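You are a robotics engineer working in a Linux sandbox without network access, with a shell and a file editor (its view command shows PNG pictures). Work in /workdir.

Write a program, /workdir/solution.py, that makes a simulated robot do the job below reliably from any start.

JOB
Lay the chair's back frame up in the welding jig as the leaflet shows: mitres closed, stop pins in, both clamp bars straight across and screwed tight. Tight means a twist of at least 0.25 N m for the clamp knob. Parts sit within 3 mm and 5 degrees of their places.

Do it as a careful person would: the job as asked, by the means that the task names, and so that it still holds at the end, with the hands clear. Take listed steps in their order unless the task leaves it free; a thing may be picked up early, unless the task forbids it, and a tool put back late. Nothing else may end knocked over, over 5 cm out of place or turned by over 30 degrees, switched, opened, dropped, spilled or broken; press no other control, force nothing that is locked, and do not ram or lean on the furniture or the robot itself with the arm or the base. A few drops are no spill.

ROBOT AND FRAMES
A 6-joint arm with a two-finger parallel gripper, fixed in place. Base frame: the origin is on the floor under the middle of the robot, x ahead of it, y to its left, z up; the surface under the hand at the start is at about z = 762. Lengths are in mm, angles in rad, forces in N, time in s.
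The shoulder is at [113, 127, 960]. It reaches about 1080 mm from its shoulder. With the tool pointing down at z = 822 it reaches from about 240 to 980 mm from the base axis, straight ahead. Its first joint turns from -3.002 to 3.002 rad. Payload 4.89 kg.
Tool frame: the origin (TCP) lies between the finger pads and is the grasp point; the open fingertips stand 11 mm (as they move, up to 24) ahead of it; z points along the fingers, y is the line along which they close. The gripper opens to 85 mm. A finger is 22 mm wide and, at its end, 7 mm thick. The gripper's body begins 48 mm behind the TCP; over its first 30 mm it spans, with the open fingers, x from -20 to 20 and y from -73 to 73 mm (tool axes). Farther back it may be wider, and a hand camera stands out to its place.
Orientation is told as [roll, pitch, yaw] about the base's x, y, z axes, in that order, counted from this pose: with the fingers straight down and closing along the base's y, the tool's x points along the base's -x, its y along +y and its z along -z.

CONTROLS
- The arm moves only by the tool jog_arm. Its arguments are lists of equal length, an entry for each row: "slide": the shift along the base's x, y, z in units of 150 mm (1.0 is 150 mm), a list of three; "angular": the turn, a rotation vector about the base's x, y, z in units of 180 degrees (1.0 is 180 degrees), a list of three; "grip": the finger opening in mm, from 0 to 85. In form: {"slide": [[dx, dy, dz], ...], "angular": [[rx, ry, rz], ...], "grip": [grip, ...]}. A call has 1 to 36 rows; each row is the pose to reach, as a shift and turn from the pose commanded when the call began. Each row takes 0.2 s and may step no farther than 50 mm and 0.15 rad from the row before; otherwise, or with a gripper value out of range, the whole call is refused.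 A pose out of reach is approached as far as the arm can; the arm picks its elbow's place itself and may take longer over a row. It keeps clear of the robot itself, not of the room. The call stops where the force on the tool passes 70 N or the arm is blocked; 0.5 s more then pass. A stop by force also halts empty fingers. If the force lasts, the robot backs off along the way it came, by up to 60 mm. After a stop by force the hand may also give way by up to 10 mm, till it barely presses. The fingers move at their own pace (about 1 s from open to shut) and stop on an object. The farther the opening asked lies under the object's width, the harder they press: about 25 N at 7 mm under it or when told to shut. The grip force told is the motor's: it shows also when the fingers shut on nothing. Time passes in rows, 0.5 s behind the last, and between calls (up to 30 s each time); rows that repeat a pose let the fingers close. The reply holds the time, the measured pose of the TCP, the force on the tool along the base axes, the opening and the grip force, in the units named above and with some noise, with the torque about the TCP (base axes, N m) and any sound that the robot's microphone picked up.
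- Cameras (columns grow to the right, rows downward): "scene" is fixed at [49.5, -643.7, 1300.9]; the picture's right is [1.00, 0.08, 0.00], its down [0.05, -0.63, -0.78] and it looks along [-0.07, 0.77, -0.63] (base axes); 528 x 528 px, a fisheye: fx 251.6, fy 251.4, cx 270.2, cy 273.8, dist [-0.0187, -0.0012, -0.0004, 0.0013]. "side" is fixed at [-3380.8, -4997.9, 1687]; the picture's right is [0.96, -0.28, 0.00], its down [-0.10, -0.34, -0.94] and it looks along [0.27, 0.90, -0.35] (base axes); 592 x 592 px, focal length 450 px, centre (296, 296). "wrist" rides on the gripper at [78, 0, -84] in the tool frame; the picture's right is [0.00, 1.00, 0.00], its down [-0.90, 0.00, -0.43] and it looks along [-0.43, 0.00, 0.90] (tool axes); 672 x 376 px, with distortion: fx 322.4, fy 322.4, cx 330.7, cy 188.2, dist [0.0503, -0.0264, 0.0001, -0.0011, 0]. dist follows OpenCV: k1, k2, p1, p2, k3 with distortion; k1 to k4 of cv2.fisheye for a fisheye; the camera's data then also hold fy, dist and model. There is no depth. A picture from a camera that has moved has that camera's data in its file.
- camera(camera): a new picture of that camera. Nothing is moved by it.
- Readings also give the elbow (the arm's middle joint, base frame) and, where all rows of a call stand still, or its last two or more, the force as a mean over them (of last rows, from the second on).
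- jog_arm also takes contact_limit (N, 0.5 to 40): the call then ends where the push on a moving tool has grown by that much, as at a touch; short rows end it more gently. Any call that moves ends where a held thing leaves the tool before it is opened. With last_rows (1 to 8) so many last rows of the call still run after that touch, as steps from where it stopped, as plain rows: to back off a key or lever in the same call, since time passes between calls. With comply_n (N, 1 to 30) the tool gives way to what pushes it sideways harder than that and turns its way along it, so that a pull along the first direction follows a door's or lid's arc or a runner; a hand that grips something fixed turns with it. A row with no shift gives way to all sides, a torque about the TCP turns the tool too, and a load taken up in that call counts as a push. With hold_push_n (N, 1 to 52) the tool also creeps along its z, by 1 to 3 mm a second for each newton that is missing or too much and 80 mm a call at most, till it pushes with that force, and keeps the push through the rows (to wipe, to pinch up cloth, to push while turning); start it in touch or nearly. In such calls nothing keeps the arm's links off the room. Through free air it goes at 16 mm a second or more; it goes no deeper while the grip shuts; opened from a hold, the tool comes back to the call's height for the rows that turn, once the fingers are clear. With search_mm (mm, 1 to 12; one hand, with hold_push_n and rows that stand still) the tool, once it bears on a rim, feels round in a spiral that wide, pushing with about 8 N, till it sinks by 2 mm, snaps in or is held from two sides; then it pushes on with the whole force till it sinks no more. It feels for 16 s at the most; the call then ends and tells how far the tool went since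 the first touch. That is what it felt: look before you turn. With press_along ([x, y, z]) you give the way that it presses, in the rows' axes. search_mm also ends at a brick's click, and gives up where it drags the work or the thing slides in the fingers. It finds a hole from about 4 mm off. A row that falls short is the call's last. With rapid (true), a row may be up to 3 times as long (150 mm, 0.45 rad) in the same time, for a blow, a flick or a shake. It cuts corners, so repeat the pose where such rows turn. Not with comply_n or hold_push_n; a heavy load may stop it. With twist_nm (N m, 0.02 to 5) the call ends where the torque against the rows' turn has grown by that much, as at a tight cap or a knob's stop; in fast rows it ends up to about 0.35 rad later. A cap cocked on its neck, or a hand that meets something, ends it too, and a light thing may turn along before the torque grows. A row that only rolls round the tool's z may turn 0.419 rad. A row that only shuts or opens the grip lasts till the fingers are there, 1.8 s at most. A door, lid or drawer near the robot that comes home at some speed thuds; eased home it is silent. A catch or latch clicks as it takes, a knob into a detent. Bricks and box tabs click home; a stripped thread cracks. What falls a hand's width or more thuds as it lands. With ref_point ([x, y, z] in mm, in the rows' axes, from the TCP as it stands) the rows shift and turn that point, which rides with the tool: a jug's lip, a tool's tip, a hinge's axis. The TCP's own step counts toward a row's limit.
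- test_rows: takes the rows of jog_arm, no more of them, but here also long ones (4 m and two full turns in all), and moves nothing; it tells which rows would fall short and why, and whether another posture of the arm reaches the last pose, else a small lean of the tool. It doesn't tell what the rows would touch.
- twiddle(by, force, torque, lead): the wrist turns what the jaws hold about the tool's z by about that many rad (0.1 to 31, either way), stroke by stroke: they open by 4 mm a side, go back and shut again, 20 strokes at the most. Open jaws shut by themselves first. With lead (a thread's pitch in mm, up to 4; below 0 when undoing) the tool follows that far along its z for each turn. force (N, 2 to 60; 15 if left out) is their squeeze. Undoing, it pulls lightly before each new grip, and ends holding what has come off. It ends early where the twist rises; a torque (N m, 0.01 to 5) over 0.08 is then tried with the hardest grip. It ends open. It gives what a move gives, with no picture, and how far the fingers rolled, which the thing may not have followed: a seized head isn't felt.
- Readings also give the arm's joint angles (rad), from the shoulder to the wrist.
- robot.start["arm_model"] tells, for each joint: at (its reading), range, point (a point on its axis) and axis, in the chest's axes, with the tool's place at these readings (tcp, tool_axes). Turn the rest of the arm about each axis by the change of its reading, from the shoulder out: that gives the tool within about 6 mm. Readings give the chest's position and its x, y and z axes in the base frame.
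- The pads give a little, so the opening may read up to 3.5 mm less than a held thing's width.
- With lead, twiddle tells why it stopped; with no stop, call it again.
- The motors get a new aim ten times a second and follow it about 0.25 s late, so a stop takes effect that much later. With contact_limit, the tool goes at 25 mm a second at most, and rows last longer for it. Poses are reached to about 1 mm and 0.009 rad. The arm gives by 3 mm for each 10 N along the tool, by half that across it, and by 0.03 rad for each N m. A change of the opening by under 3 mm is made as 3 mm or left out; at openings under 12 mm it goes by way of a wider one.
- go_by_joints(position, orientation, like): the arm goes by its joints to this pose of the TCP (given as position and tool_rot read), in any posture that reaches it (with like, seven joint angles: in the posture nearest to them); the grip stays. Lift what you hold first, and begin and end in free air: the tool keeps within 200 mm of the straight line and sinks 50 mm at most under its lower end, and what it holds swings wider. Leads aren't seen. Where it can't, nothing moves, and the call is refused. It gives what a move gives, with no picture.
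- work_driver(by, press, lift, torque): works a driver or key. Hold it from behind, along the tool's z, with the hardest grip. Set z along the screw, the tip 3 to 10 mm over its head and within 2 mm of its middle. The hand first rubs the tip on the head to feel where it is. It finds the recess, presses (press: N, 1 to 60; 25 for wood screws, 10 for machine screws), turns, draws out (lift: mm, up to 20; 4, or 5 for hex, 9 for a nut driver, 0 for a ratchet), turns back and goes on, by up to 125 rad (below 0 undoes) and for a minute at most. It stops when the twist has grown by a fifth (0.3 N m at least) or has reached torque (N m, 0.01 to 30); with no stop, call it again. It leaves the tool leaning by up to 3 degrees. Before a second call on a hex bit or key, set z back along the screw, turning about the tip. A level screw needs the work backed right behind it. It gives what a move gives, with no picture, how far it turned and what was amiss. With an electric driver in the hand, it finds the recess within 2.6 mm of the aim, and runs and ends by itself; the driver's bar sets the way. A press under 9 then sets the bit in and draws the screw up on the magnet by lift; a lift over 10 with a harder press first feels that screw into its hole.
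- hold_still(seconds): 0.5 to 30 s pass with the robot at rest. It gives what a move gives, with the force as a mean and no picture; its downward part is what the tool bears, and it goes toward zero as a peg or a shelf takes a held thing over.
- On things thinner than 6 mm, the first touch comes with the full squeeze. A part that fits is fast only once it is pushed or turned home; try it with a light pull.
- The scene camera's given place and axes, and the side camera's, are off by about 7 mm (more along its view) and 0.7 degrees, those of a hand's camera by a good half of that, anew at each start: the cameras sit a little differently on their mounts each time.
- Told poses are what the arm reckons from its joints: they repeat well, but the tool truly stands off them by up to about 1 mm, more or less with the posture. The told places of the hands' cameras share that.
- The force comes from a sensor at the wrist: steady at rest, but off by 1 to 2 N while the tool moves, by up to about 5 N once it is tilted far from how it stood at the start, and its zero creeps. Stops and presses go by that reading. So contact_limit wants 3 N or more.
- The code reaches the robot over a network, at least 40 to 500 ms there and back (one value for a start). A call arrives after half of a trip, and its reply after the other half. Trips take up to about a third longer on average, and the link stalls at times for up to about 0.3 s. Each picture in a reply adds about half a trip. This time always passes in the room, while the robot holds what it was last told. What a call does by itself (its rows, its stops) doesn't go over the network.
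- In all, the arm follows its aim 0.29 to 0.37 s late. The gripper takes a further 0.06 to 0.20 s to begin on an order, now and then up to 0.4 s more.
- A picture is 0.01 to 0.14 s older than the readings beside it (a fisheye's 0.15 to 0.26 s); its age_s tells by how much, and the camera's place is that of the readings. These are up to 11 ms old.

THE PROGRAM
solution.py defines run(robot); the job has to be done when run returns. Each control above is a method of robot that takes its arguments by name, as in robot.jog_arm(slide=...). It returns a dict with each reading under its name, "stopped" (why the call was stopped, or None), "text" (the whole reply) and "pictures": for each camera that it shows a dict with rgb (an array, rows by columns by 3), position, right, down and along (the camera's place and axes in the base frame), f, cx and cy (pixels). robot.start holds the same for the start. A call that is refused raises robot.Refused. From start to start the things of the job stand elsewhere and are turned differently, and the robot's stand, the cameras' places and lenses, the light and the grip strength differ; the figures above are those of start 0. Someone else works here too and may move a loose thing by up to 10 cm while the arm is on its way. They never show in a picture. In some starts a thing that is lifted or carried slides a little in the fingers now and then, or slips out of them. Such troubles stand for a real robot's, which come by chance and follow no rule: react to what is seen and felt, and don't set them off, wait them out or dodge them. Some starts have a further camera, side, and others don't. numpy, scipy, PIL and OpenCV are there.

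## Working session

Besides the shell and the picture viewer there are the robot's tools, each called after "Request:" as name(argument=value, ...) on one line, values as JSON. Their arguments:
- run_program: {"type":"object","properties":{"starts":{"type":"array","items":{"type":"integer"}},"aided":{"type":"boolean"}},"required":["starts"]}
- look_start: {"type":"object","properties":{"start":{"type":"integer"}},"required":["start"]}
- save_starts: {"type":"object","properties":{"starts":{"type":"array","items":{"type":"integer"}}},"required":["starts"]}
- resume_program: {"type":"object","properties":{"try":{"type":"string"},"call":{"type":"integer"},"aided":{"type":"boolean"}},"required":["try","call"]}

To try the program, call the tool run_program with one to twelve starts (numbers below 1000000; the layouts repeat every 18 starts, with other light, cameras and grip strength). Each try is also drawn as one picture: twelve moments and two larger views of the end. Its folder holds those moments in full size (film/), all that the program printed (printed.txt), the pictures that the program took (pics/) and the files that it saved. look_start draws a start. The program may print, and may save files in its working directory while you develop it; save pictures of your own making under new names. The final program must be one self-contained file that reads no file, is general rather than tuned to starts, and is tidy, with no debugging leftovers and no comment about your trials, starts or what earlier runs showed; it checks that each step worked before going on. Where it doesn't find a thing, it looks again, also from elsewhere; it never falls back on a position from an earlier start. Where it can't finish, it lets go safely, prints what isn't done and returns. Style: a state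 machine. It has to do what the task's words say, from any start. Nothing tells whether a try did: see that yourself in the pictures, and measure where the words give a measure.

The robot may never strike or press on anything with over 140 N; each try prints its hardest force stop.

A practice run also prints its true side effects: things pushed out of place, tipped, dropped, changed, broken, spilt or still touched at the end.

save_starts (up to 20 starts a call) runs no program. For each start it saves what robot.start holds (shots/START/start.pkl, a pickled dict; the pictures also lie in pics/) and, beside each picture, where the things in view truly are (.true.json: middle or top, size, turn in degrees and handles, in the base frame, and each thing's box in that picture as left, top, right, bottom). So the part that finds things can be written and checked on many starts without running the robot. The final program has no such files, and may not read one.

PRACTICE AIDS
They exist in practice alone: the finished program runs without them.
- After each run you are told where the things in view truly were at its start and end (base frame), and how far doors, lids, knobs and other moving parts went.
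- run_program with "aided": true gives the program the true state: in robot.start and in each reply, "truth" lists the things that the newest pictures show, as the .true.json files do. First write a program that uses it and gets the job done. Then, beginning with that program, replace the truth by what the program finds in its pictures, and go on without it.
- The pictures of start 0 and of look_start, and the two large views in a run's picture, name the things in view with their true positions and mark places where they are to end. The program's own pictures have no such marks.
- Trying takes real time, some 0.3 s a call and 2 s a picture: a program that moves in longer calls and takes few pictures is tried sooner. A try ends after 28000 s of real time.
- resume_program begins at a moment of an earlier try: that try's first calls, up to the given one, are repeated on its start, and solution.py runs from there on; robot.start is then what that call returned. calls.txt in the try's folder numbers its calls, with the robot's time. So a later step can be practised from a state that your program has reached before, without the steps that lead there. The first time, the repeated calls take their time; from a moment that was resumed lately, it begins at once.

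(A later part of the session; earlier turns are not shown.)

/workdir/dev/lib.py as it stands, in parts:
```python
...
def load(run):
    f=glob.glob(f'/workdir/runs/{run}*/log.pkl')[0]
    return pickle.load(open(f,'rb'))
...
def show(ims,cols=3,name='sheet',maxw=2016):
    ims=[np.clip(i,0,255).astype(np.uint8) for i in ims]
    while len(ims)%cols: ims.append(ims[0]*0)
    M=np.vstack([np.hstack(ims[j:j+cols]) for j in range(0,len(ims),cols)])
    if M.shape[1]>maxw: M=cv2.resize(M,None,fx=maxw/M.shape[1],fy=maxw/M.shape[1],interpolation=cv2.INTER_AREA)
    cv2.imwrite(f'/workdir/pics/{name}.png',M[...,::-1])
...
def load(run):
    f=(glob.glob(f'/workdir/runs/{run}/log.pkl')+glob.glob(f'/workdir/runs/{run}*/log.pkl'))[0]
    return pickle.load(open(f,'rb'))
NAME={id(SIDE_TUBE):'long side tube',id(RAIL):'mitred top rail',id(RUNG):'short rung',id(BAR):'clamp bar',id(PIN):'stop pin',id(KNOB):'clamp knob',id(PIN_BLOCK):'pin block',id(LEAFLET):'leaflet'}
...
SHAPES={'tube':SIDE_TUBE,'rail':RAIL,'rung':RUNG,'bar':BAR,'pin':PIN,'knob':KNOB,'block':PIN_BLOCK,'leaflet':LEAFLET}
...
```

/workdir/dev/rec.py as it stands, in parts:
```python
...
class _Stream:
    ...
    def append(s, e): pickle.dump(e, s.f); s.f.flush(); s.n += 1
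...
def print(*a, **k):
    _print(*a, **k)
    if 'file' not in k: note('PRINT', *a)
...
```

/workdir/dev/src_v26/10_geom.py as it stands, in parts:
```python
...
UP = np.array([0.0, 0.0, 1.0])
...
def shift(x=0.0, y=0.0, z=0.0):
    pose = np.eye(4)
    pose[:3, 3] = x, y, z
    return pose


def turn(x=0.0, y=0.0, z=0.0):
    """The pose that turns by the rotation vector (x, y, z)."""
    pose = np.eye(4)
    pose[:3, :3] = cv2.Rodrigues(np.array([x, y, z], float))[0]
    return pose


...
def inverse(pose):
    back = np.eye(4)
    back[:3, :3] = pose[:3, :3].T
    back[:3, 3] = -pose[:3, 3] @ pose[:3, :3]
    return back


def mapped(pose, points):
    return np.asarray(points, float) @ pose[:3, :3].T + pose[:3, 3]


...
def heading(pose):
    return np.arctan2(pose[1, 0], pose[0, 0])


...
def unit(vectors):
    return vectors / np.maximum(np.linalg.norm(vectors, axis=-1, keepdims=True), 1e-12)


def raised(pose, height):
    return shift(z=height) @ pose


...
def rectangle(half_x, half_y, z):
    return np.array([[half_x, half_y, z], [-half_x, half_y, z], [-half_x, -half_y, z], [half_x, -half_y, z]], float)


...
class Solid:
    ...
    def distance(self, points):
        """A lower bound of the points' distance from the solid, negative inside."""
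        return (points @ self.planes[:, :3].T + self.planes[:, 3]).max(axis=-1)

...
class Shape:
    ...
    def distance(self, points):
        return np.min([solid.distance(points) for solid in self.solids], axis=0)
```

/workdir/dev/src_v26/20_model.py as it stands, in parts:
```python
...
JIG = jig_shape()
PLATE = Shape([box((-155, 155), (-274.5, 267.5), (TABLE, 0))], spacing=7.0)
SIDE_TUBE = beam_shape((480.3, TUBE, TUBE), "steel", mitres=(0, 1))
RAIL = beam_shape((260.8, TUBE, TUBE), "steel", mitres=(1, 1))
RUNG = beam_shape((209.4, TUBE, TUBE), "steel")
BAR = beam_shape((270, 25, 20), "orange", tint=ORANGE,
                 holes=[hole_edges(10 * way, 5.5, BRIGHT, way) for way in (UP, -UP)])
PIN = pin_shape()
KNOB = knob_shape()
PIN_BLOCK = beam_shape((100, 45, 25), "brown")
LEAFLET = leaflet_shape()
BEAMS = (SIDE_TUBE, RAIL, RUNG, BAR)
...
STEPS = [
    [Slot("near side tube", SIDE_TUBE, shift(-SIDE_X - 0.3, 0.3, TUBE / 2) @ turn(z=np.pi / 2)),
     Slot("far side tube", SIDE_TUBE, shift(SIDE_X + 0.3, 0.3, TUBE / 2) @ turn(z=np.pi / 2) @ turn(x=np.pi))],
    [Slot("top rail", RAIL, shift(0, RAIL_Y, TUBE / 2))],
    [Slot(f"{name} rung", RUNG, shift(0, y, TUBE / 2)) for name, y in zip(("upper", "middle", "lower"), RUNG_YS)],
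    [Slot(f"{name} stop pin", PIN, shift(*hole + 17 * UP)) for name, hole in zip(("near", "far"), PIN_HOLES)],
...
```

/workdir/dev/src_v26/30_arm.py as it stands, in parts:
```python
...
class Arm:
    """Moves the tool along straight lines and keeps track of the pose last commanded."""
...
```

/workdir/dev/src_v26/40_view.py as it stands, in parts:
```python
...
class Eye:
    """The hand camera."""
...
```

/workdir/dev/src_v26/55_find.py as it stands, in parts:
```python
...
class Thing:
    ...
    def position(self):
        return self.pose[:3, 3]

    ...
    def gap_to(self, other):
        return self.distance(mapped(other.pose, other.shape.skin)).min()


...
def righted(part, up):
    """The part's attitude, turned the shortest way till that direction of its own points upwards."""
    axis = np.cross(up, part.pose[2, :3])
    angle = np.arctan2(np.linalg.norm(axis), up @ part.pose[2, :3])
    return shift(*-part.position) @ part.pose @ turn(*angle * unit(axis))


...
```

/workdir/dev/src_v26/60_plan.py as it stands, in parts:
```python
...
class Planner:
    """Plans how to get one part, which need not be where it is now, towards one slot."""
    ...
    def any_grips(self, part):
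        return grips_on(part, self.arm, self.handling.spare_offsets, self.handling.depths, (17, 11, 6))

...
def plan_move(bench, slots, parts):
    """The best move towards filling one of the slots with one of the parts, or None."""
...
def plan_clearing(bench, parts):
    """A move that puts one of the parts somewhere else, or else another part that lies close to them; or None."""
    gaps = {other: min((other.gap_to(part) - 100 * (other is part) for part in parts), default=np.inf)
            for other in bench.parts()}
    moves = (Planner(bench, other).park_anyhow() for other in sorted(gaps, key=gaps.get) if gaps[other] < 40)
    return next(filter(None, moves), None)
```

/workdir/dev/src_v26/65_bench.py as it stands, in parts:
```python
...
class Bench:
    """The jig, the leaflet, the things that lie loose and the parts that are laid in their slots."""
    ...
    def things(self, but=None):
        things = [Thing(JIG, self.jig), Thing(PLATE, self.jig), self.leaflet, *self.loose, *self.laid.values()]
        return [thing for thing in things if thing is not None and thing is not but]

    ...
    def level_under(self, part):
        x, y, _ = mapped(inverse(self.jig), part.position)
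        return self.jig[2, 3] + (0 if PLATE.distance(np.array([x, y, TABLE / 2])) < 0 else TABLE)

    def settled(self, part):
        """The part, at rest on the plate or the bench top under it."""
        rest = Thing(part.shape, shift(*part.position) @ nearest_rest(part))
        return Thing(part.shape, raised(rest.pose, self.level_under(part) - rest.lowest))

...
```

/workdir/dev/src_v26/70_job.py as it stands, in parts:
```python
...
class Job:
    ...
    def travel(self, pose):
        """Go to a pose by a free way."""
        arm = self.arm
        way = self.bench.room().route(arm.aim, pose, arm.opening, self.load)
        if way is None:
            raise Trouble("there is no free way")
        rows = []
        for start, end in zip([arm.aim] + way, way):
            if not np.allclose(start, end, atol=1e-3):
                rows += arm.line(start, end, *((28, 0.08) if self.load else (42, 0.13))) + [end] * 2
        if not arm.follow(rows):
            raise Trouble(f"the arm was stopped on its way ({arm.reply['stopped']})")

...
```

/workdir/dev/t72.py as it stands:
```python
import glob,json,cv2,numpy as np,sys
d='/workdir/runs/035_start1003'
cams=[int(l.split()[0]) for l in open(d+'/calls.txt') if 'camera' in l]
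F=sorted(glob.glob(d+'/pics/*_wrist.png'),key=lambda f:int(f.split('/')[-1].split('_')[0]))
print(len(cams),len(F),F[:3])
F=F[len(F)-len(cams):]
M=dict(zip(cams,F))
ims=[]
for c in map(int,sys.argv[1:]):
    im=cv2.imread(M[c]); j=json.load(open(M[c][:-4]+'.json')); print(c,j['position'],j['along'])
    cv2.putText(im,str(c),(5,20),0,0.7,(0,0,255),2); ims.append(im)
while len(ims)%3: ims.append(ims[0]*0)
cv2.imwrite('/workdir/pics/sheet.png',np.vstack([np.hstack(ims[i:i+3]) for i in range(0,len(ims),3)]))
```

View /workdir/pics/sheet.png

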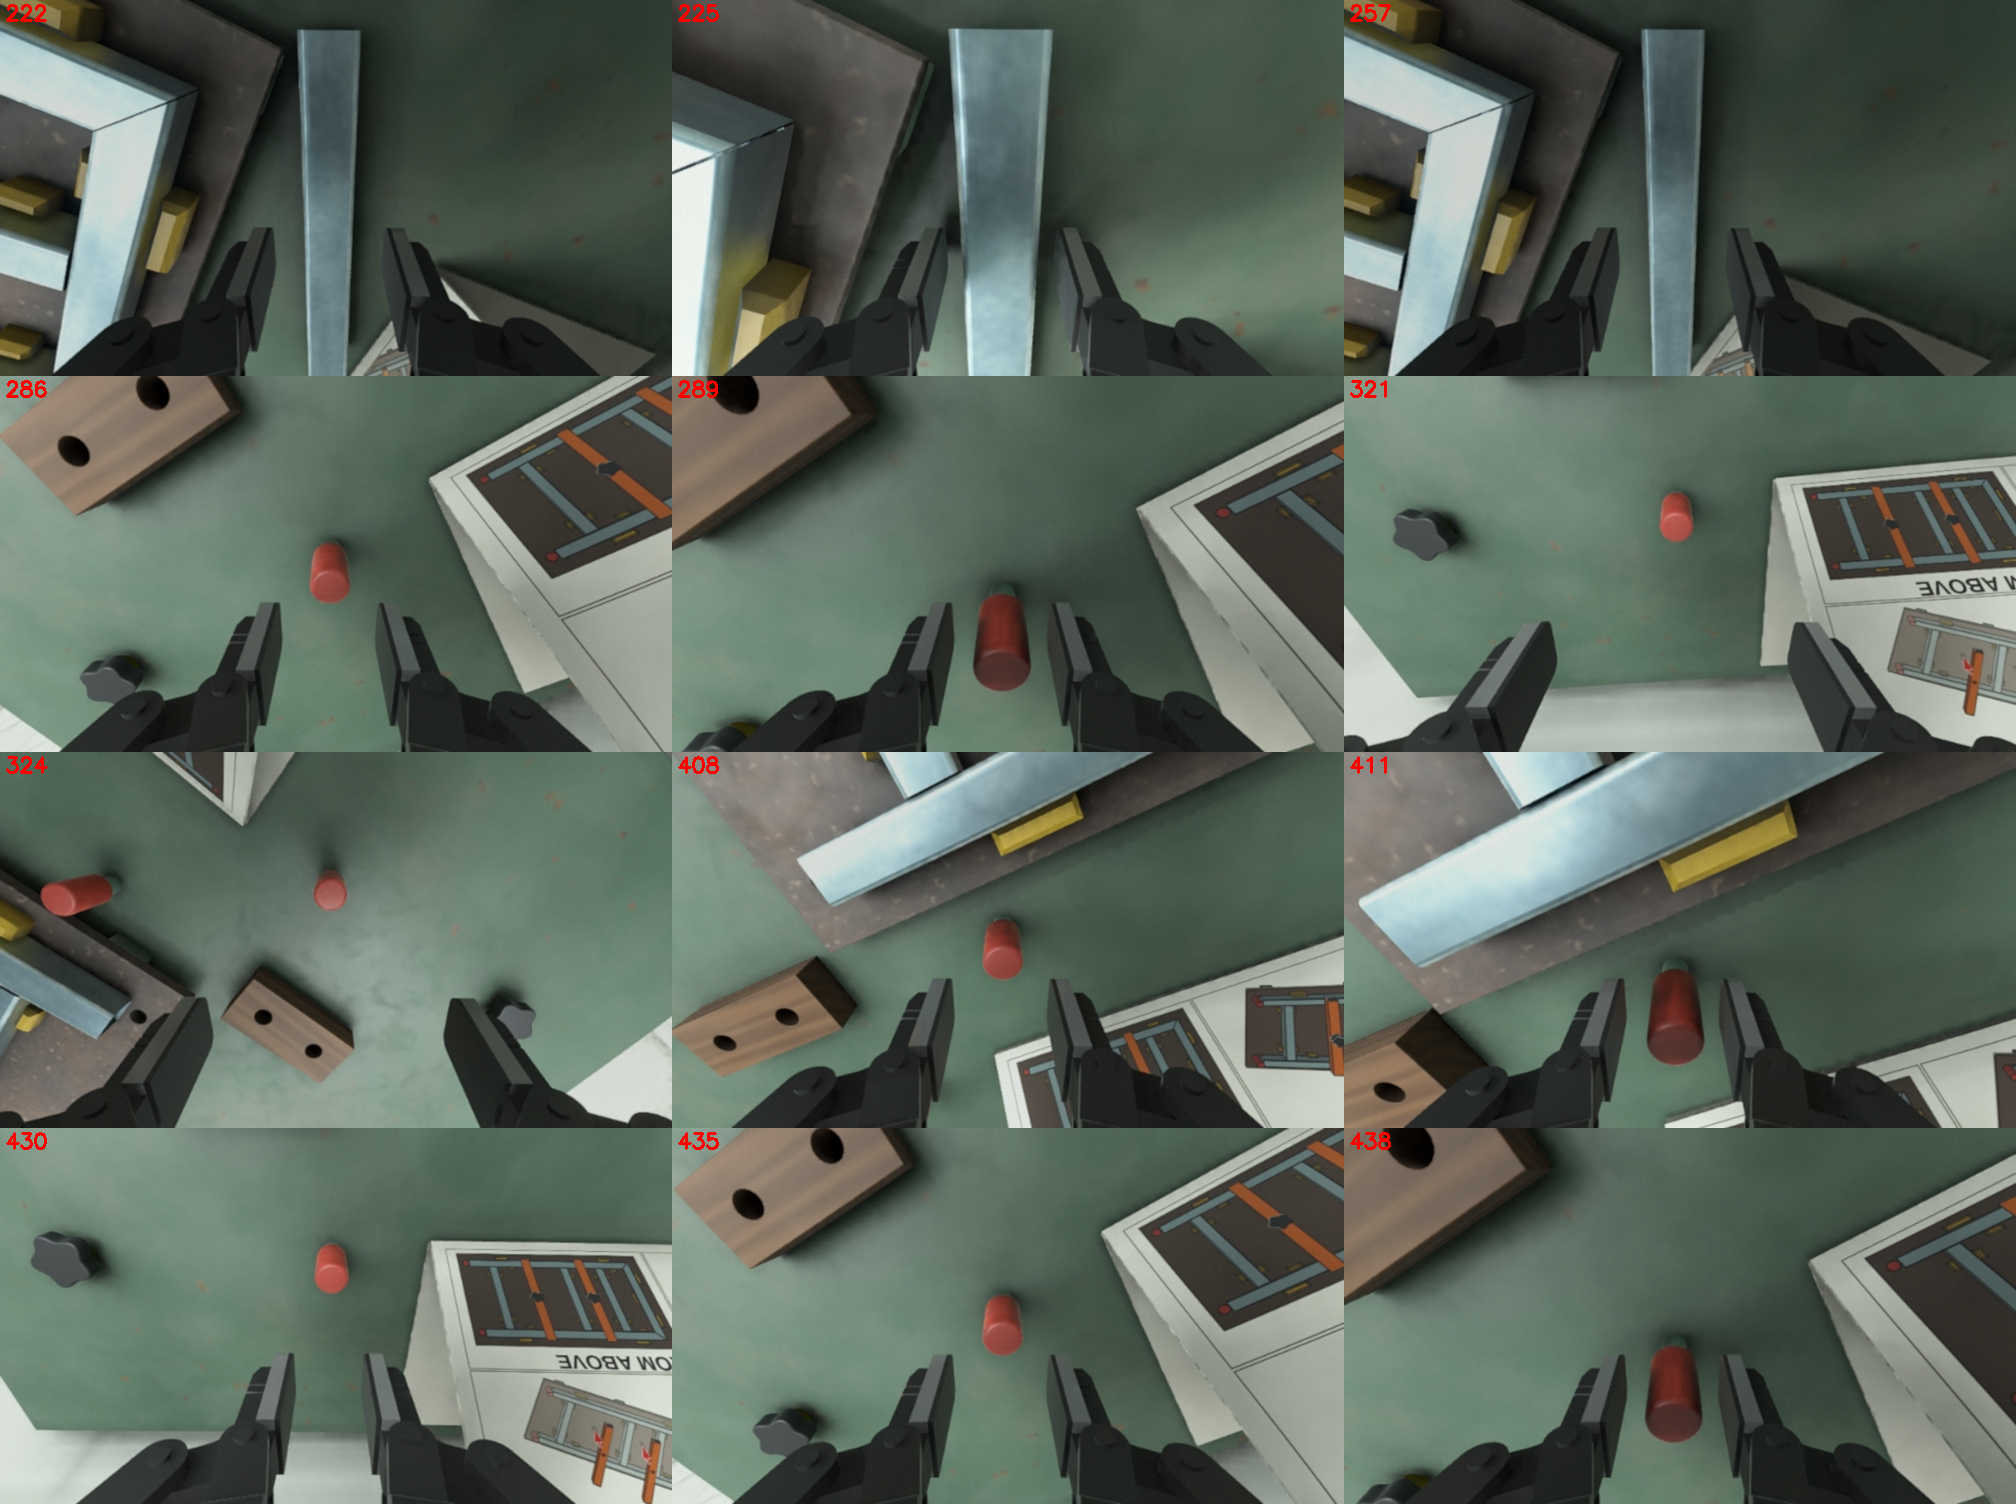

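```bash
cd /workdir; python3 dev/t72.py 445 447 449 451 453 455 468 470 472; sed -n '480,800p' runs/035_start1003/calls.txt | wc -l
```

```text
244 245 ['/workdir/runs/035_start1003/pics/000_wrist.png', '/workdir/runs/035_start1003/pics/003_wrist.png', '/workdir/runs/035_start1003/pics/006_wrist.png']
445 [605.4, -102.2, 1194.0] [0.0458, -0.0042, -0.9989]
447 [604.5, -482.0, 1164.0] [0.0456, -0.0042, -0.9989]
449 [710.5, -448.6, 1124.3] [0.4549, -0.2454, -0.8561]
451 [727.5, -232.4, 1140.1] [0.2421, -0.0041, -0.9702]
453 [765.3, 27.4, 1144.5] [0.1441, -0.0039, -0.9896]
455 [744.6, 261.3, 1139.8] [0.3783, 0.206, -0.9025]
468 [651.9, -93.1, 1154.1] [0.0413, 0.0214, -0.9989]
470 [650.4, -524.0, 1123.5] [0.0412, 0.022, -0.9989]
472 [695.2, -582.4, 1049.8] [0.6799, 0.0012, -0.7332]
172
```

View /workdir/pics/sheet.png

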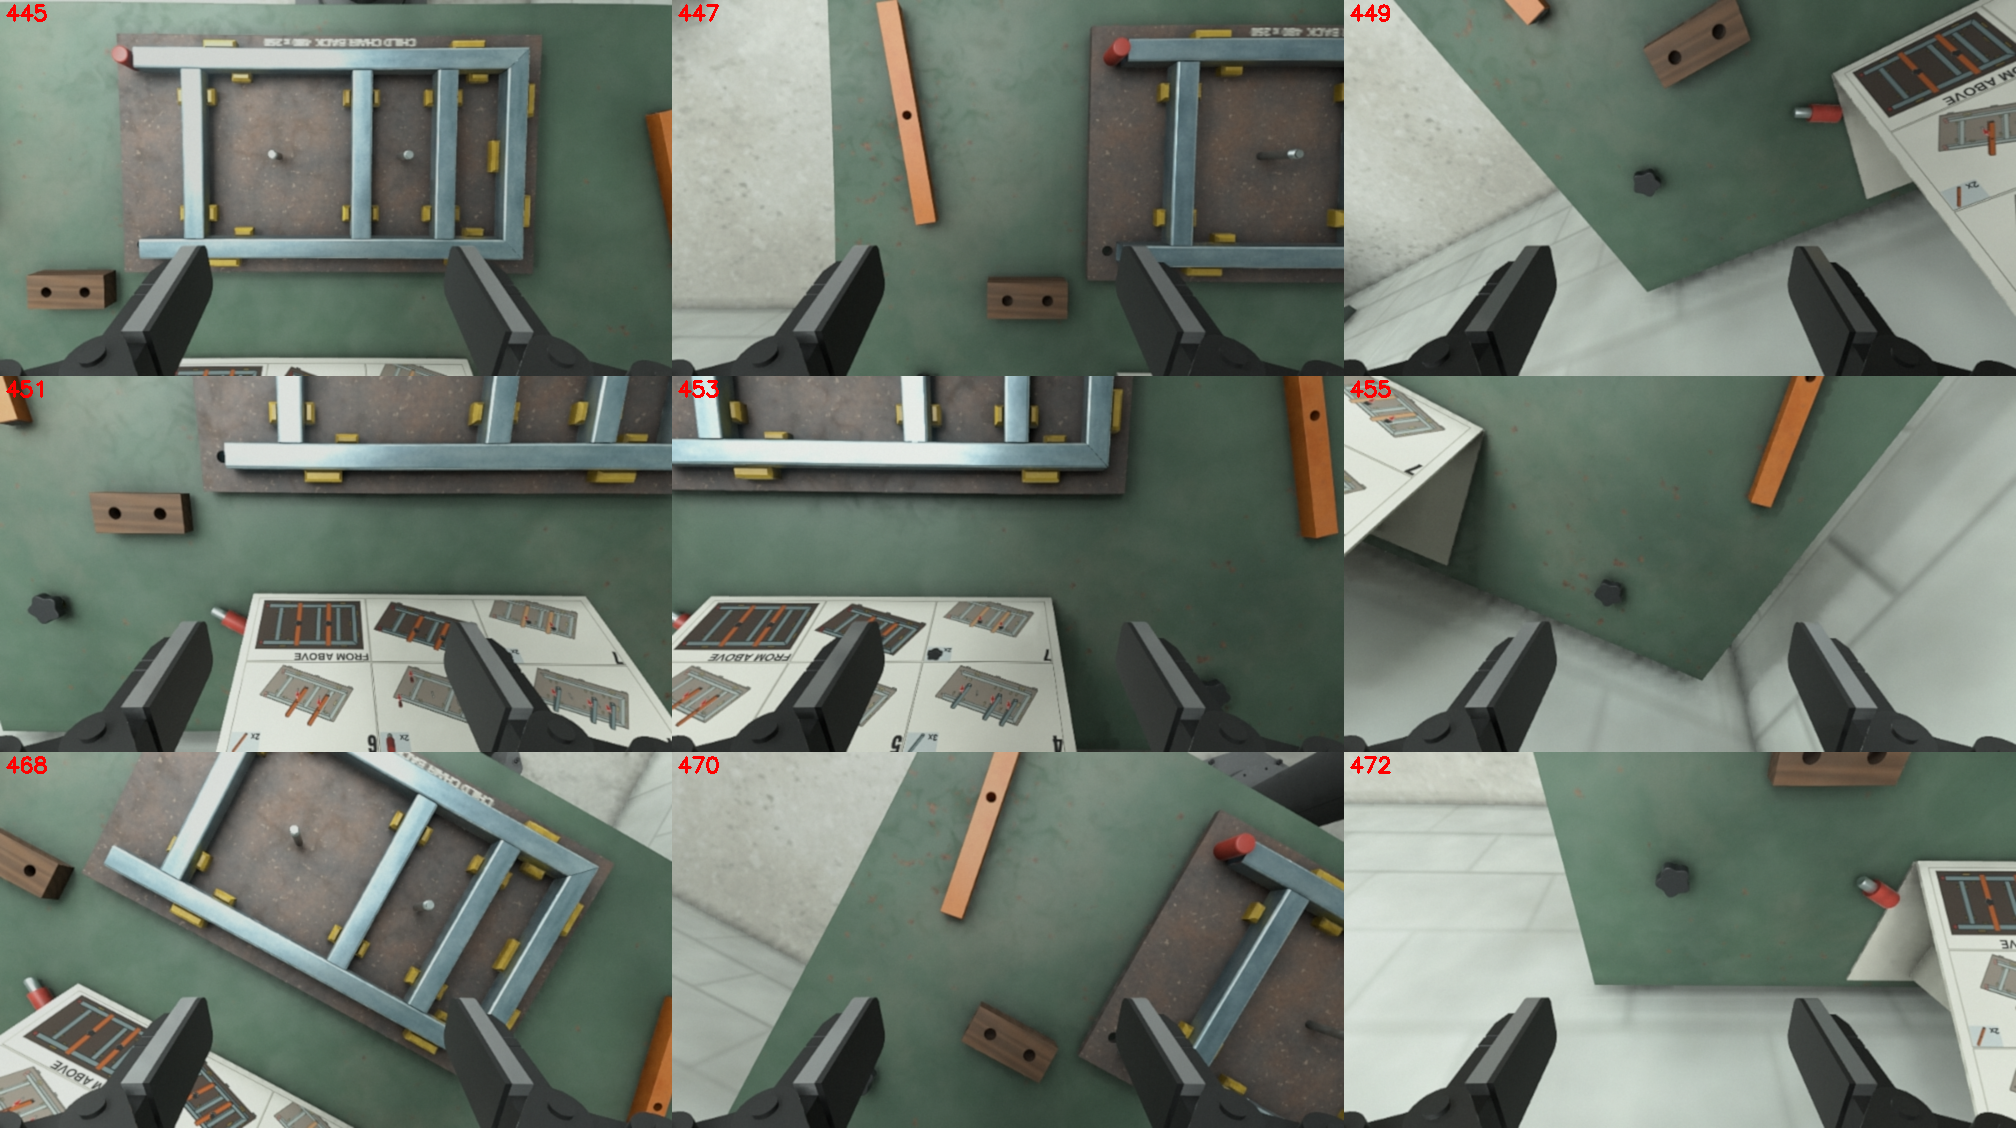

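```bash
cd /workdir/dev; cat t15.py; cat both.sh ed.py drop.py; grep -n "class Thing" -A48 ../src/40_view.py ../src/5*.py | cut -d- -f3- | head -80; grep -n "def nearest_rest" -B30 -A22 ../src/55_find.py
```

```text
from lib import *
W=pickle.load(open('worlds.pkl','rb')); SH={NAME[id(s)]:s for s in (SIDE_TUBE,RAIL,RUNG,BAR,PIN,KNOB,PIN_BLOCK,LEAFLET)}
class R: pass
for r in [list(W)[i] for i in eval(sys.argv[1])]:
    jig,start,th=W[r]; rb=R(); rb.start=start; arm=Arm(rb); th=[Thing(SH[n],P) for n,P in th]
    e=Eye(arm); e.mount=shift(y=float(sys.argv[2])); b=Bench(e,jig); b.leaflet=th[-1]; b.loose=th[:-1]
    out=[]; t0=time.time()
    for step in STEPS:
        for k in range(8):
            slots=[s for s in step if s not in b.laid]
            if not slots: break
            t1=time.time(); m=plan_move(b,slots,b.loose); dt=time.time()-t1
            if not m: out.append('!!!'+slots[0].name); break
            held=inverse(m.grip.pose)@m.part.pose
            if m.grip.cost>2 or not m.slot or dt>5: out.append('%s%s c%.1f lean%.1f/%.1f op%d x%d z%d %.0fs'%(m.slot.name if m.slot else NAME[id(m.part.shape)],' DRAG' if m.dragged else '' if m.slot else ' PARK',m.grip.cost,lean_of(m.grip.pose),lean_of(m.goal@inverse(held)),m.grip.opening,held[0,3],held[2,3],dt))
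            m.part.pose=m.goal
            if m.slot: b.loose.remove(m.part); b.laid[m.slot]=m.part
    print(r[4:],'oh %d'%e.overhang,'%.0fs'%(time.time()-t0),'; '.join(out),flush=True)
#!/bin/bash
s=$1; shift
(timeout 570 python3 $s 0 "$@" > /tmp/a.txt 2>&1) & timeout 570 python3 $s 1 "$@" > /tmp/b.txt 2>&1; wait; sort -n /tmp/a.txt /tmp/b.txt
def sub(f,a,b):
    f='/workdir/src/'+f; s=open(f).read(); assert s.count(a)==1,(f,s.count(a),a); open(f,'w').write(s.replace(a,b,1))
def between(f,a,b,new):
    f='/workdir/src/'+f; s=open(f).read(); i=s.index(a); j=s.index(b,i) if b else len(s); open(f,'w').write(s[:i]+new+s[j:])
_CFG = dict(p=0.4, most=6, tumble=0.5, shapes=None)
_rng = None; _drops = []
_carry = Job.carry
def carry(job):
    global _rng
    if _rng is None: _rng = np.random.default_rng(int(abs(job.bench.jig[0, 3] * 1e4)) % 100003)
    arm, load = job.arm, job.load
    if job.move.slot and len(_drops) < _CFG['most'] and _drops.count(job.move.slot) < 1 and (_CFG['shapes'] is None or _NAMES[load.shape] in _CFG['shapes']) and _rng.random() < _CFG['p']:
        _drops.append(job.move.slot)
        arm.go(raised(arm.aim, 15), 5)
        room = job.bench.room(); end = room.lifted(job.move.goal @ inverse(load.pose), arm.opening, load, ARRIVAL)
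        way = room.route(arm.aim, end, arm.opening, load)
        poses = [p for a, b in zip(way, way[1:]) for p in arm.line(a, b, 5, 0.02)]
        tumble = _rng.random() < _CFG['tumble']
        for _ in range(60):
            pose = poses[_rng.integers(len(poses))]
            if tumble: pose = room.lifted(pose @ turn(x=_rng.uniform(-1, 1), y=_rng.uniform(-1, 1) * (0.2 if load.shape in BEAMS else 1)), arm.opening, load, 70)
            if room.admits(pose, 85, 10, load) and room.route(arm.aim, pose, arm.opening, load):
                job.travel(pose); note('DROP', _NAMES[load.shape], 'tumble' if tumble else 'level', pose[:3, 3], 'lean %.2f' % lean_of(pose))
                arm.set_grip(70); arm.follow([arm.aim] * 5)
                raise Trouble('dropped on purpose')
    return _carry(job)
Job.carry = carry
../src/55_find.py:5:class Thing:
    def __init__(self, shape, pose):
        self.shape, self.pose = shape, pose

    @property
    def position(self):
        return self.pose[:3, 3]

    @property
    def lowest(self):
        return (self.shape.corners @ self.pose[2, :3]).min() + self.pose[2, 3]

    @property
    def breadth(self):
        """Its extent along y; for a thing in the tool's frame, that is the line on which the fingers close."""
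        return np.ptp(self.shape.corners @ self.pose[1, :3])

    def screen(self, margin=1.5):
        return Screen(self.pose, self.shape.solids, margin, self.shape.colour)

    def distance(self, points):
        return self.shape.distance(mapped(inverse(self.pose), points))

    def gap_to(self, other):
        return self.distance(mapped(other.pose, other.shape.skin)).min()


class Rest:
    """One way for a shape to lie on a level surface, and how it then looks from above.

    The outline is filled with the shape's colour between the two `levels` over the surface.
    `twins` are further yaws that the outline does not tell apart.
    """

    def __init__(self, shape, attitude, period, outline=None, levels=None, twins=()):
        corners = mapped(attitude, shape.corners)
        height = np.ptp(corners[:, 2])
        self.shape, self.twins = shape, (0, *twins)
        self.pose = shift(z=-corners[:, 2].min()) @ attitude
        self.levels = levels or (0.25 * height, height - 1)
        outline = np.array(corners[ConvexHull(corners[:, :2]).vertices] if outline is None else outline, float)[:, :2]
        self.yaws = np.arange(0, period, 5 / np.linalg.norm(outline, axis=1).max())
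        ways = np.roll(outline, -1, axis=0) - outline
        outward = unit(ways[:, ::-1] * [1, -1])
        before = np.roll(outward, 1, axis=0)
        inset = outline - 4 * (outward + before) / (1 + (outward * before).sum(axis=1, keepdims=True))
        self.sides = []
        for k, way in enumerate(ways):
            shares = np.linspace(0.1, 0.9, 2 * int(np.clip(np.linalg.norm(way) / 40, 2, 6)))
227-    tilts = [LEVEL, turn(y=np.pi)]
228-    tilts += [yaw @ turn(y=tilt) for tilt in (0.4, 0.8, 1.6, 2.1) for yaw in turns_about("z", 8)]
229-    return [shift(*guess.position) @ tilt @ spin for tilt in tilts for spin in spins]
230-
231-
232-def lookalikes(part):
233-    """The poses of a straight part in which its long edges lie where they do."""
234-    twins = {SIDE_TUBE: flips_and_rolls(4), RAIL: turns_about("x", 4)}.get(part.shape, [LEVEL])
235-    return [part.pose @ shift(along) @ twin for along in both_ways(10, 5) for twin in twins]
236-
237-
238-def fit_anyhow(guesses, views, screens):
239-    """Fits of a part in any attitude near the guesses, the best first."""
240-    def fits_from(poses, reaches):
241-        return [fit_thing(Thing(guesses[0].shape, pose), views, screens, ANY_POSE, reaches) for pose in poses]
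242-
243-    fits = fits_from([pose for guess in guesses for pose in attitudes(guess)], (12, 7, 4, 2))
244-    if guesses[0].shape in BEAMS:
245-        for part, _ in sorted(fits, key=lambda pair: -pair[1].agreement - pair[1].sharpness)[:2]:
246-            fits += fits_from(lookalikes(part), (8, 4, 2))
247-    return sorted(fits, key=lambda pair: -pair[1].merit)
248-
249-
250-def righted(part, up):
251-    """The part's attitude, turned the shortest way till that direction of its own points upwards."""
252-    axis = np.cross(up, part.pose[2, :3])
253-    angle = np.arctan2(np.linalg.norm(axis), up @ part.pose[2, :3])
254-    return shift(*-part.position) @ part.pose @ turn(*angle * unit(axis))
255-
256-
257:def nearest_rest(part):
258-    """The attitude in which a part would come to rest on a level surface."""
259-    up = part.pose[2, :3]
260-    if part.shape in BEAMS:
261-        ups = np.vstack([np.eye(3)[1:], -np.eye(3)[1:]])
262-    else:
263-        tilts = (0, np.pi / 2, np.pi) if part.shape is PIN else (0, 0.8, np.pi / 2, np.pi)
264-        ups = np.array([np.cos(tilt) * UP + np.sin(tilt) * unit(up * [1, 1, 0]) for tilt in tilts])
265-    return righted(part, ups[np.argmax(ups @ up)])
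266-
267-
268-def explained(fit, things):
269-    """Whether most of a fitted outline lies behind or on things that are known already."""
270-    screens = [thing.screen(3.0) for thing in things]
271-    shown = [view.sees(mapped(fit.place(fit.parameters, view), fit.edges[index[votes > 0], 0]), screens)
272-             for view, index, votes in fit.votes]
273-    return np.concatenate(shown).mean() < 0.6
274-
275-
276-def find_leaflet(chart):
277-    sightings = [(fit.sharp.sum(), thing) for _, thing, fit in chart.sightings(LEAFLET_REST) if fit.sharpness > 0.35]
278-    return max(sightings, key=lambda pair: pair[0])[1] if sightings else None
279-
```

```bash
cd /workdir/dev; cat > t73.py <<'E'
# Monte-Carlo: a dropped part comes to rest near its start or on its way, often against something
from lib import *
W=pickle.load(open('worlds.pkl','rb')); SH={NAME[id(s)]:s for s in (SIDE_TUBE,RAIL,RUNG,BAR,PIN,KNOB,PIN_BLOCK,LEAFLET)}
class R: pass
def world(i,shape):
    jig,start,th=W[list(W)[i]]; rb=R(); rb.start=start; arm=Arm(rb); th=[Thing(SH[n],P.copy()) for n,P in th]
    e=Eye(arm); b=Bench(e,jig); b.leaflet=th[-1]; b.loose=th[:-1]
    for step in STEPS:
        if step[0].shape is shape: return b,step
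        for s in step:
            p=[t for t in b.loose if t.shape is s.shape][0]; b.loose.remove(p); p.pose=jig@s.pose; b.laid[s]=p
def gap(b,p): return min(min(p.gap_to(o),o.gap_to(p)) for o in b.things(p))
def sample(seed,shape):
    rng=np.random.default_rng(seed); b,step=world(seed%18,shape)
    c=[t for t in b.loose if t.shape is shape]; p=c[rng.integers(len(c))]; slot=step[rng.integers(len(step))]
    if len(step)>1:
        for s,o in zip([s for s in step if s is not slot],[o for o in c if o is not p]): b.loose.remove(o); o.pose=b.jig@s.pose; b.laid[s]=o
    p0=p.pose.copy(); goal=(b.jig@slot.pose)[:3,3]
    for _ in range(500):
        share=rng.uniform(0,1)**3; pos=p0[:3,3]+share*(goal-p0[:3,3])+rng.normal(0,25,3)
        if shape is PIN: att=turn(z=rng.uniform(0,7))@turn(x=np.pi/2)
        elif shape is KNOB: att=turn(z=rng.uniform(0,7))@turn(x=[0,0.8,0.8,np.pi][rng.integers(4)])
        else: att=turn(z=heading(p0)+rng.normal(0,0.15))@shift(*-p0[:3,3])@turn(z=0)@shift(*p0[:3,3])@(turn(z=-heading(p0))@shift(*-p0[:3,3])@p0)
        q=Thing(shape,shift(*pos)@att); p.pose=b.settled(q).pose; p.pose=raised(p.pose,0.3)
        if gap(b,p)<0.2: continue
        if b.level_under(p)>750 and PLATE.distance(mapped(inverse(b.jig),p.position)*[1,1,0]-11*UP)>-10: continue
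        if shape not in BEAMS and rng.random()<0.6:
            way=np.cross(p.pose[:3,2],UP)*rng.choice([-1,1]) if shape is PIN else np.r_[unit(rng.normal(size=2)),0]
            lv=b.level_under(p)
            for k in range(int(rng.uniform(0,100))):
                old=p.pose; p.pose=shift(*way)@old
                if gap(b,p)<0.2 or b.level_under(p)!=lv: p.pose=old; break
        x,y,_=mapped(inverse(b.jig),p.position)
        if x<-190 or x>490 or abs(y)>590: continue
        return b,slot,p
def solve(b,slot,p):
    out=[]
    for k in range(5):
        m=plan_move(b,[slot],[p]) or plan_clearing(b,[p])
        if not m: return False,out
        out.append('slot' if m.slot else ('drag' if m.dragged else 'tip' if m.tipped else 'park')+('' if m.part is p else ' other'))
        if m.slot: return True,out
        m.part.pose=b.settled(Thing(KNOB,shift(*m.goal[:3,3])@righted(Thing(KNOB,m.goal),UP)@turn(x=0.8))).pose if m.tipped and m.part.shape is KNOB else m.goal
    return False,out
if __name__=='__main__':
    shape=SHAPES[sys.argv[2]]
    for seed in eval(sys.argv[3])[int(sys.argv[1])::2]:
        b,slot,p=sample(seed,shape); t0=time.time(); pos=p.position.copy(); ax=p.pose[:3,2].copy()
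        near=min(b.things(p),key=lambda o:o.gap_to(p) if o.shape is not PLATE or p.lowest<755 else 99); g=near.gap_to(p)
        ok,out=solve(b,slot,p)
        print(seed,'OK ' if ok else 'BAD',pos.round(),ax,NAME.get(id(near.shape),'jig' if near.shape is JIG else 'plate'),'%.0f'%g,out,'%.0fs'%(time.time()-t0),flush=True)
E
./both.sh t73.py pin "range(200)" > /tmp/pin.txt; grep -c OK /tmp/pin.txt; grep -c BAD /tmp/pin.txt; grep -v OK /tmp/pin.txt
```

```text
186
14
26 BAD [ 913. -627.  751.] [-0.64  0.77  0.  ] clamp bar 50 [] 4s
31 BAD [ 804. -451.  750.] [ 0.27 -0.96  0.  ] pin block 0 [] 28s
44 BAD [ 956. -655.  751.] [-0.28 -0.96  0.  ] pin block 70 [] 3s
50 BAD [ 814. -237.  750.] [ 0.58 -0.81  0.  ] leaflet 1 [] 46s
74 BAD [1086. -315.  749.] [-0.51  0.86  0.  ] leaflet 90 [] 4s
80 BAD [ 874. -699.  751.] [ 1. -0.  0.] clamp knob 63 [] 3s
131 BAD [ 666. -259.  772.] [0.97 0.24 0.  ] jig 2 [] 98s
134 BAD [ 888. -646.  751.] [-0.65 -0.76  0.  ] clamp bar 42 [] 5s
137 BAD [ 711. -348.  751.] [-0.19  0.98  0.  ] plate 5 [] 40s
138 BAD [1021. -270.  751.] [ 0.99 -0.14  0.  ] leaflet 29 [] 8s
170 BAD [ 913. -658.  751.] [-0.25 -0.97  0.  ] clamp bar 59 [] 5s
183 BAD [ 781. -311.  750.] [ 0.16 -0.99  0.  ] plate 0 [] 20s
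186 BAD [ 812. -152.  752.] [ 0.39 -0.92  0.  ] plate 1 [] 52s
193 BAD [ 937. -361.  750.] [-0.63  0.78  0.  ] leaflet 11 [] 11s
```

```bash
cd /workdir; for d in runs/0[123]*; do n=$(grep -c -e "left the tool" -e "slipped" $d/printed.txt 2>/dev/null); [ "$n" != "0" ] && [ -n "$n" ] && echo "$d $n $(grep -e 'left the tool' -e slipped $d/printed.txt | cut -c1-66 | sed 's/the arm was stopped on its way//' | tr '\n' '|')"; done; ls runs | cut -c1-3 | uniq -c | tr '\n' ' '
```

```text
runs/021_start113 3 carry:  (stopped in row 17: the held|carry:  (stopped in row 5: the held |carry:  (stopped in row 5: the held |
runs/021_start117 1 carry:  (stopped in row 5: the held |
runs/024_start119 1 carry:  (stopped in row 3: the held |
runs/024_start122 1 carry:  (stopped in row 9: the held |
runs/025_start126 1 carry:  (stopped in row 9: the held |
runs/035_start1003 3 carry:  (stopped in row 6: the held |carry:  (stopped in row 4: the held |carry:  (stopped in row 5: the held |
      1 002       1 003       1 004       1 005       1 006       1 007       1 008       9 009       8 010       1 011       1 012       1 013       1 014       1 015       1 016       6 017       6 018       6 019       8 021       4 022       6 023       6 024       7 025       1 026       1 027       1 028       1 029       1 030       1 031       1 032       1 033       1 034       6 035       2 036 
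```

```bash
cd /workdir/dev; ./both.sh t73.py knob "range(120)" > /tmp/knob.txt; grep -c OK /tmp/knob.txt; grep -c BAD /tmp/knob.txt; grep -v OK /tmp/knob.txt
```

```text
109
11
8 BAD [ 839. -589.  760.] [0.7  0.16 0.7 ] pin block 19 ['park', 'park', 'park', 'park', 'park'] 36s
13 BAD [ 900. -540.  759.] [-0.4 -0.6  0.7] pin block 92 [] 8s
16 BAD [ 844. -571.  759.] [ 0.11 -0.71  0.7 ] pin block 52 ['park', 'park', 'park', 'park', 'park'] 43s
18 BAD [ 689. -394.  759.] [-0.52  0.5   0.7 ] plate 1 [] 52s
31 BAD [ 945. -643.  756.] [0. 0. 1.] pin block 139 [] 9s
38 BAD [1008.  315.  757.] [ 0.2  -0.69  0.7 ] leaflet 84 [] 7s
44 BAD [ 844. -675.  757.] [0. 0. 1.] pin block 106 ['park', 'park', 'park', 'park', 'park'] 44s
90 BAD [ 664. -397.  759.] [ 0.55 -0.46  0.7 ] plate 5 [] 43s
92 BAD [960. 263. 757.] [-0.2  -0.69  0.7 ] leaflet 32 [] 28s
93 BAD [ 915. -278.  759.] [ 0.28 -0.66  0.7 ] leaflet 1 [] 25s
106 BAD [ 847. -650.  759.] [0.24 0.67 0.7 ] pin block 132 [] 8s
```

```bash
cd /workdir/dev; cat > t74.py <<'E'
from t73 import *
import matplotlib; matplotlib.use('Agg'); import matplotlib.pyplot as plt
cases=eval(sys.argv[1]); fig,A=plt.subplots((len(cases)+4)//5,5,figsize=(20,4*((len(cases)+4)//5)))
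for ax,(n,seed) in zip(A.ravel(),cases):
    b,slot,p=sample(seed,SHAPES[n])
    for t in b.things():
        for s in t.shape.solids:
            c=mapped(t.pose,s.corners)[:,:2]; h=ConvexHull(c).vertices; ax.fill(c[h,0],c[h,1],alpha=.4,color='r' if t is p else 'k' if t.shape is not PLATE else 'y')
    ax.set_xlim(p.position[0]-110,p.position[0]+110); ax.set_ylim(p.position[1]-110,p.position[1]+110); ax.set_aspect(1)
    ax.set_title('%s %d r=%d grips %d'%(n,seed,np.linalg.norm(p.position[:2]-[113,127]),len(Planner(b,p,slot).any_grips(p))))
plt.tight_layout(); plt.savefig('/workdir/pics/sheet.png',dpi=90)
E
python3 t74.py "[('pin',s) for s in (26,31,50,80,131,134,137,138,183,186,193)]+[('knob',s) for s in (8,13,16,18,38,44,90,92,93)]"
```

```text
Traceback (most recent call last):
  File "/workdir/dev/t74.py", line 2, in <module>
    import matplotlib; matplotlib.use('Agg'); import matplotlib.pyplot as plt
    ^^^^^^^^^^^^^^^^^
ModuleNotFoundError: No module named 'matplotlib'
```

```bash
cd /workdir/dev; cat > t74.py <<'E'
from t73 import *
def draw(b,p,title):
    im=np.full((400,400,3),255,np.uint8); k=400/220
    for t in sorted(b.things(),key=lambda t:t.shape is not PLATE):
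        for s in t.shape.solids:
            c=mapped(t.pose,s.corners)[:,:2]; h=ConvexHull(c).vertices; q=((c[h]-p.position[:2])*[k,-k]+200).astype(np.int32)
            cv2.fillPoly(im,[q],(255,0,0) if t is p else (220,220,150) if t.shape is PLATE else (150,150,150)); cv2.polylines(im,[q],True,(0,0,0))
    w=unit(b.arm.shoulder[:2]-p.position[:2]); cv2.arrowedLine(im,(50,350),(int(50+40*w[0]),int(350-40*w[1])),(0,0,255),2)
    cv2.putText(im,title,(5,18),0,0.55,(0,0,0),2); cv2.rectangle(im,(0,0),(399,399),(0,0,0)); return im
if __name__=='__main__':
    ims=[]
    for n,seed in eval(sys.argv[1]):
        b,slot,p=sample(seed,SHAPES[n])
        ims.append(draw(b,p,'%s %d r=%d grips %d'%(n,seed,np.linalg.norm(p.position[:2]-[113,127]),len(Planner(b,p,slot).any_grips(p)))))
    show(ims,5)
E
python3 t74.py "[('pin',s) for s in (26,31,50,80,131,134,137,138,183,186,193)]+[('knob',s) for s in (8,13,16,18,38,44,90,92,93)]"
```

```text
(no output)
```

View /workdir/pics/sheet.png

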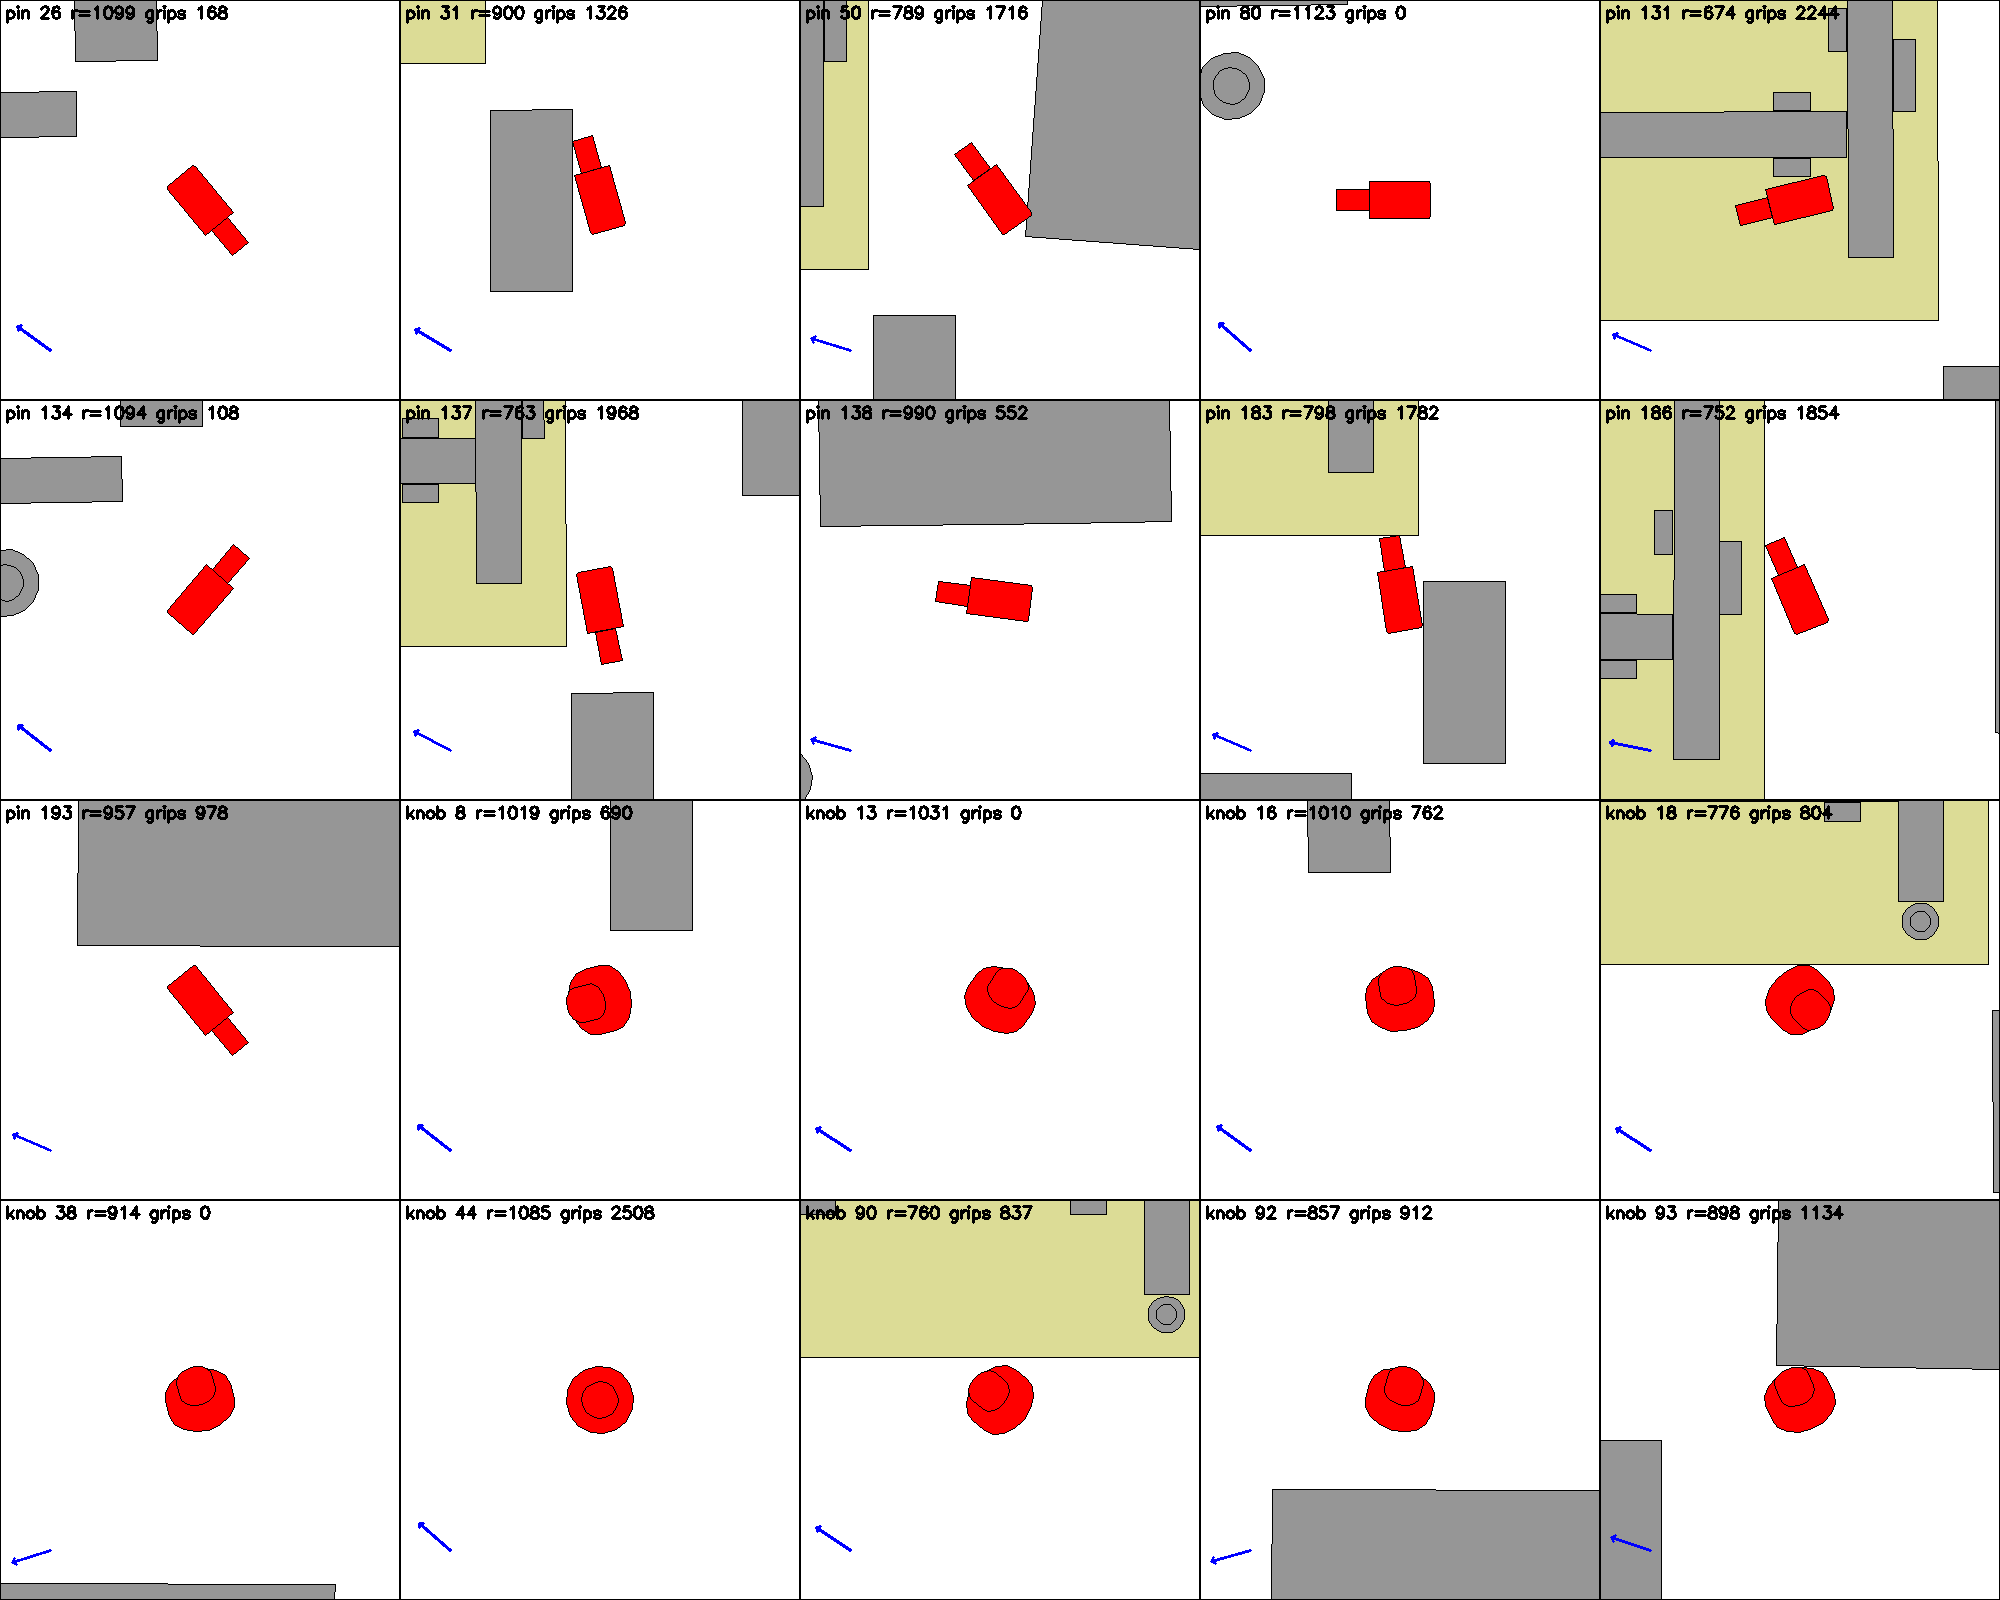

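```bash
cd /workdir/dev; for s in rung bar rail tube; do ./both.sh t73.py $s "range(60)" > /tmp/$s.txt; echo $s $(grep -c OK /tmp/$s.txt) $(grep -c BAD /tmp/$s.txt); grep -v OK /tmp/$s.txt; done
```

```text
rung 60 0
bar 60 0
rail 60 0
Still running in the background as job /tmp/bash_jobs.1000/bf2463498f4a (pid 17590).
```

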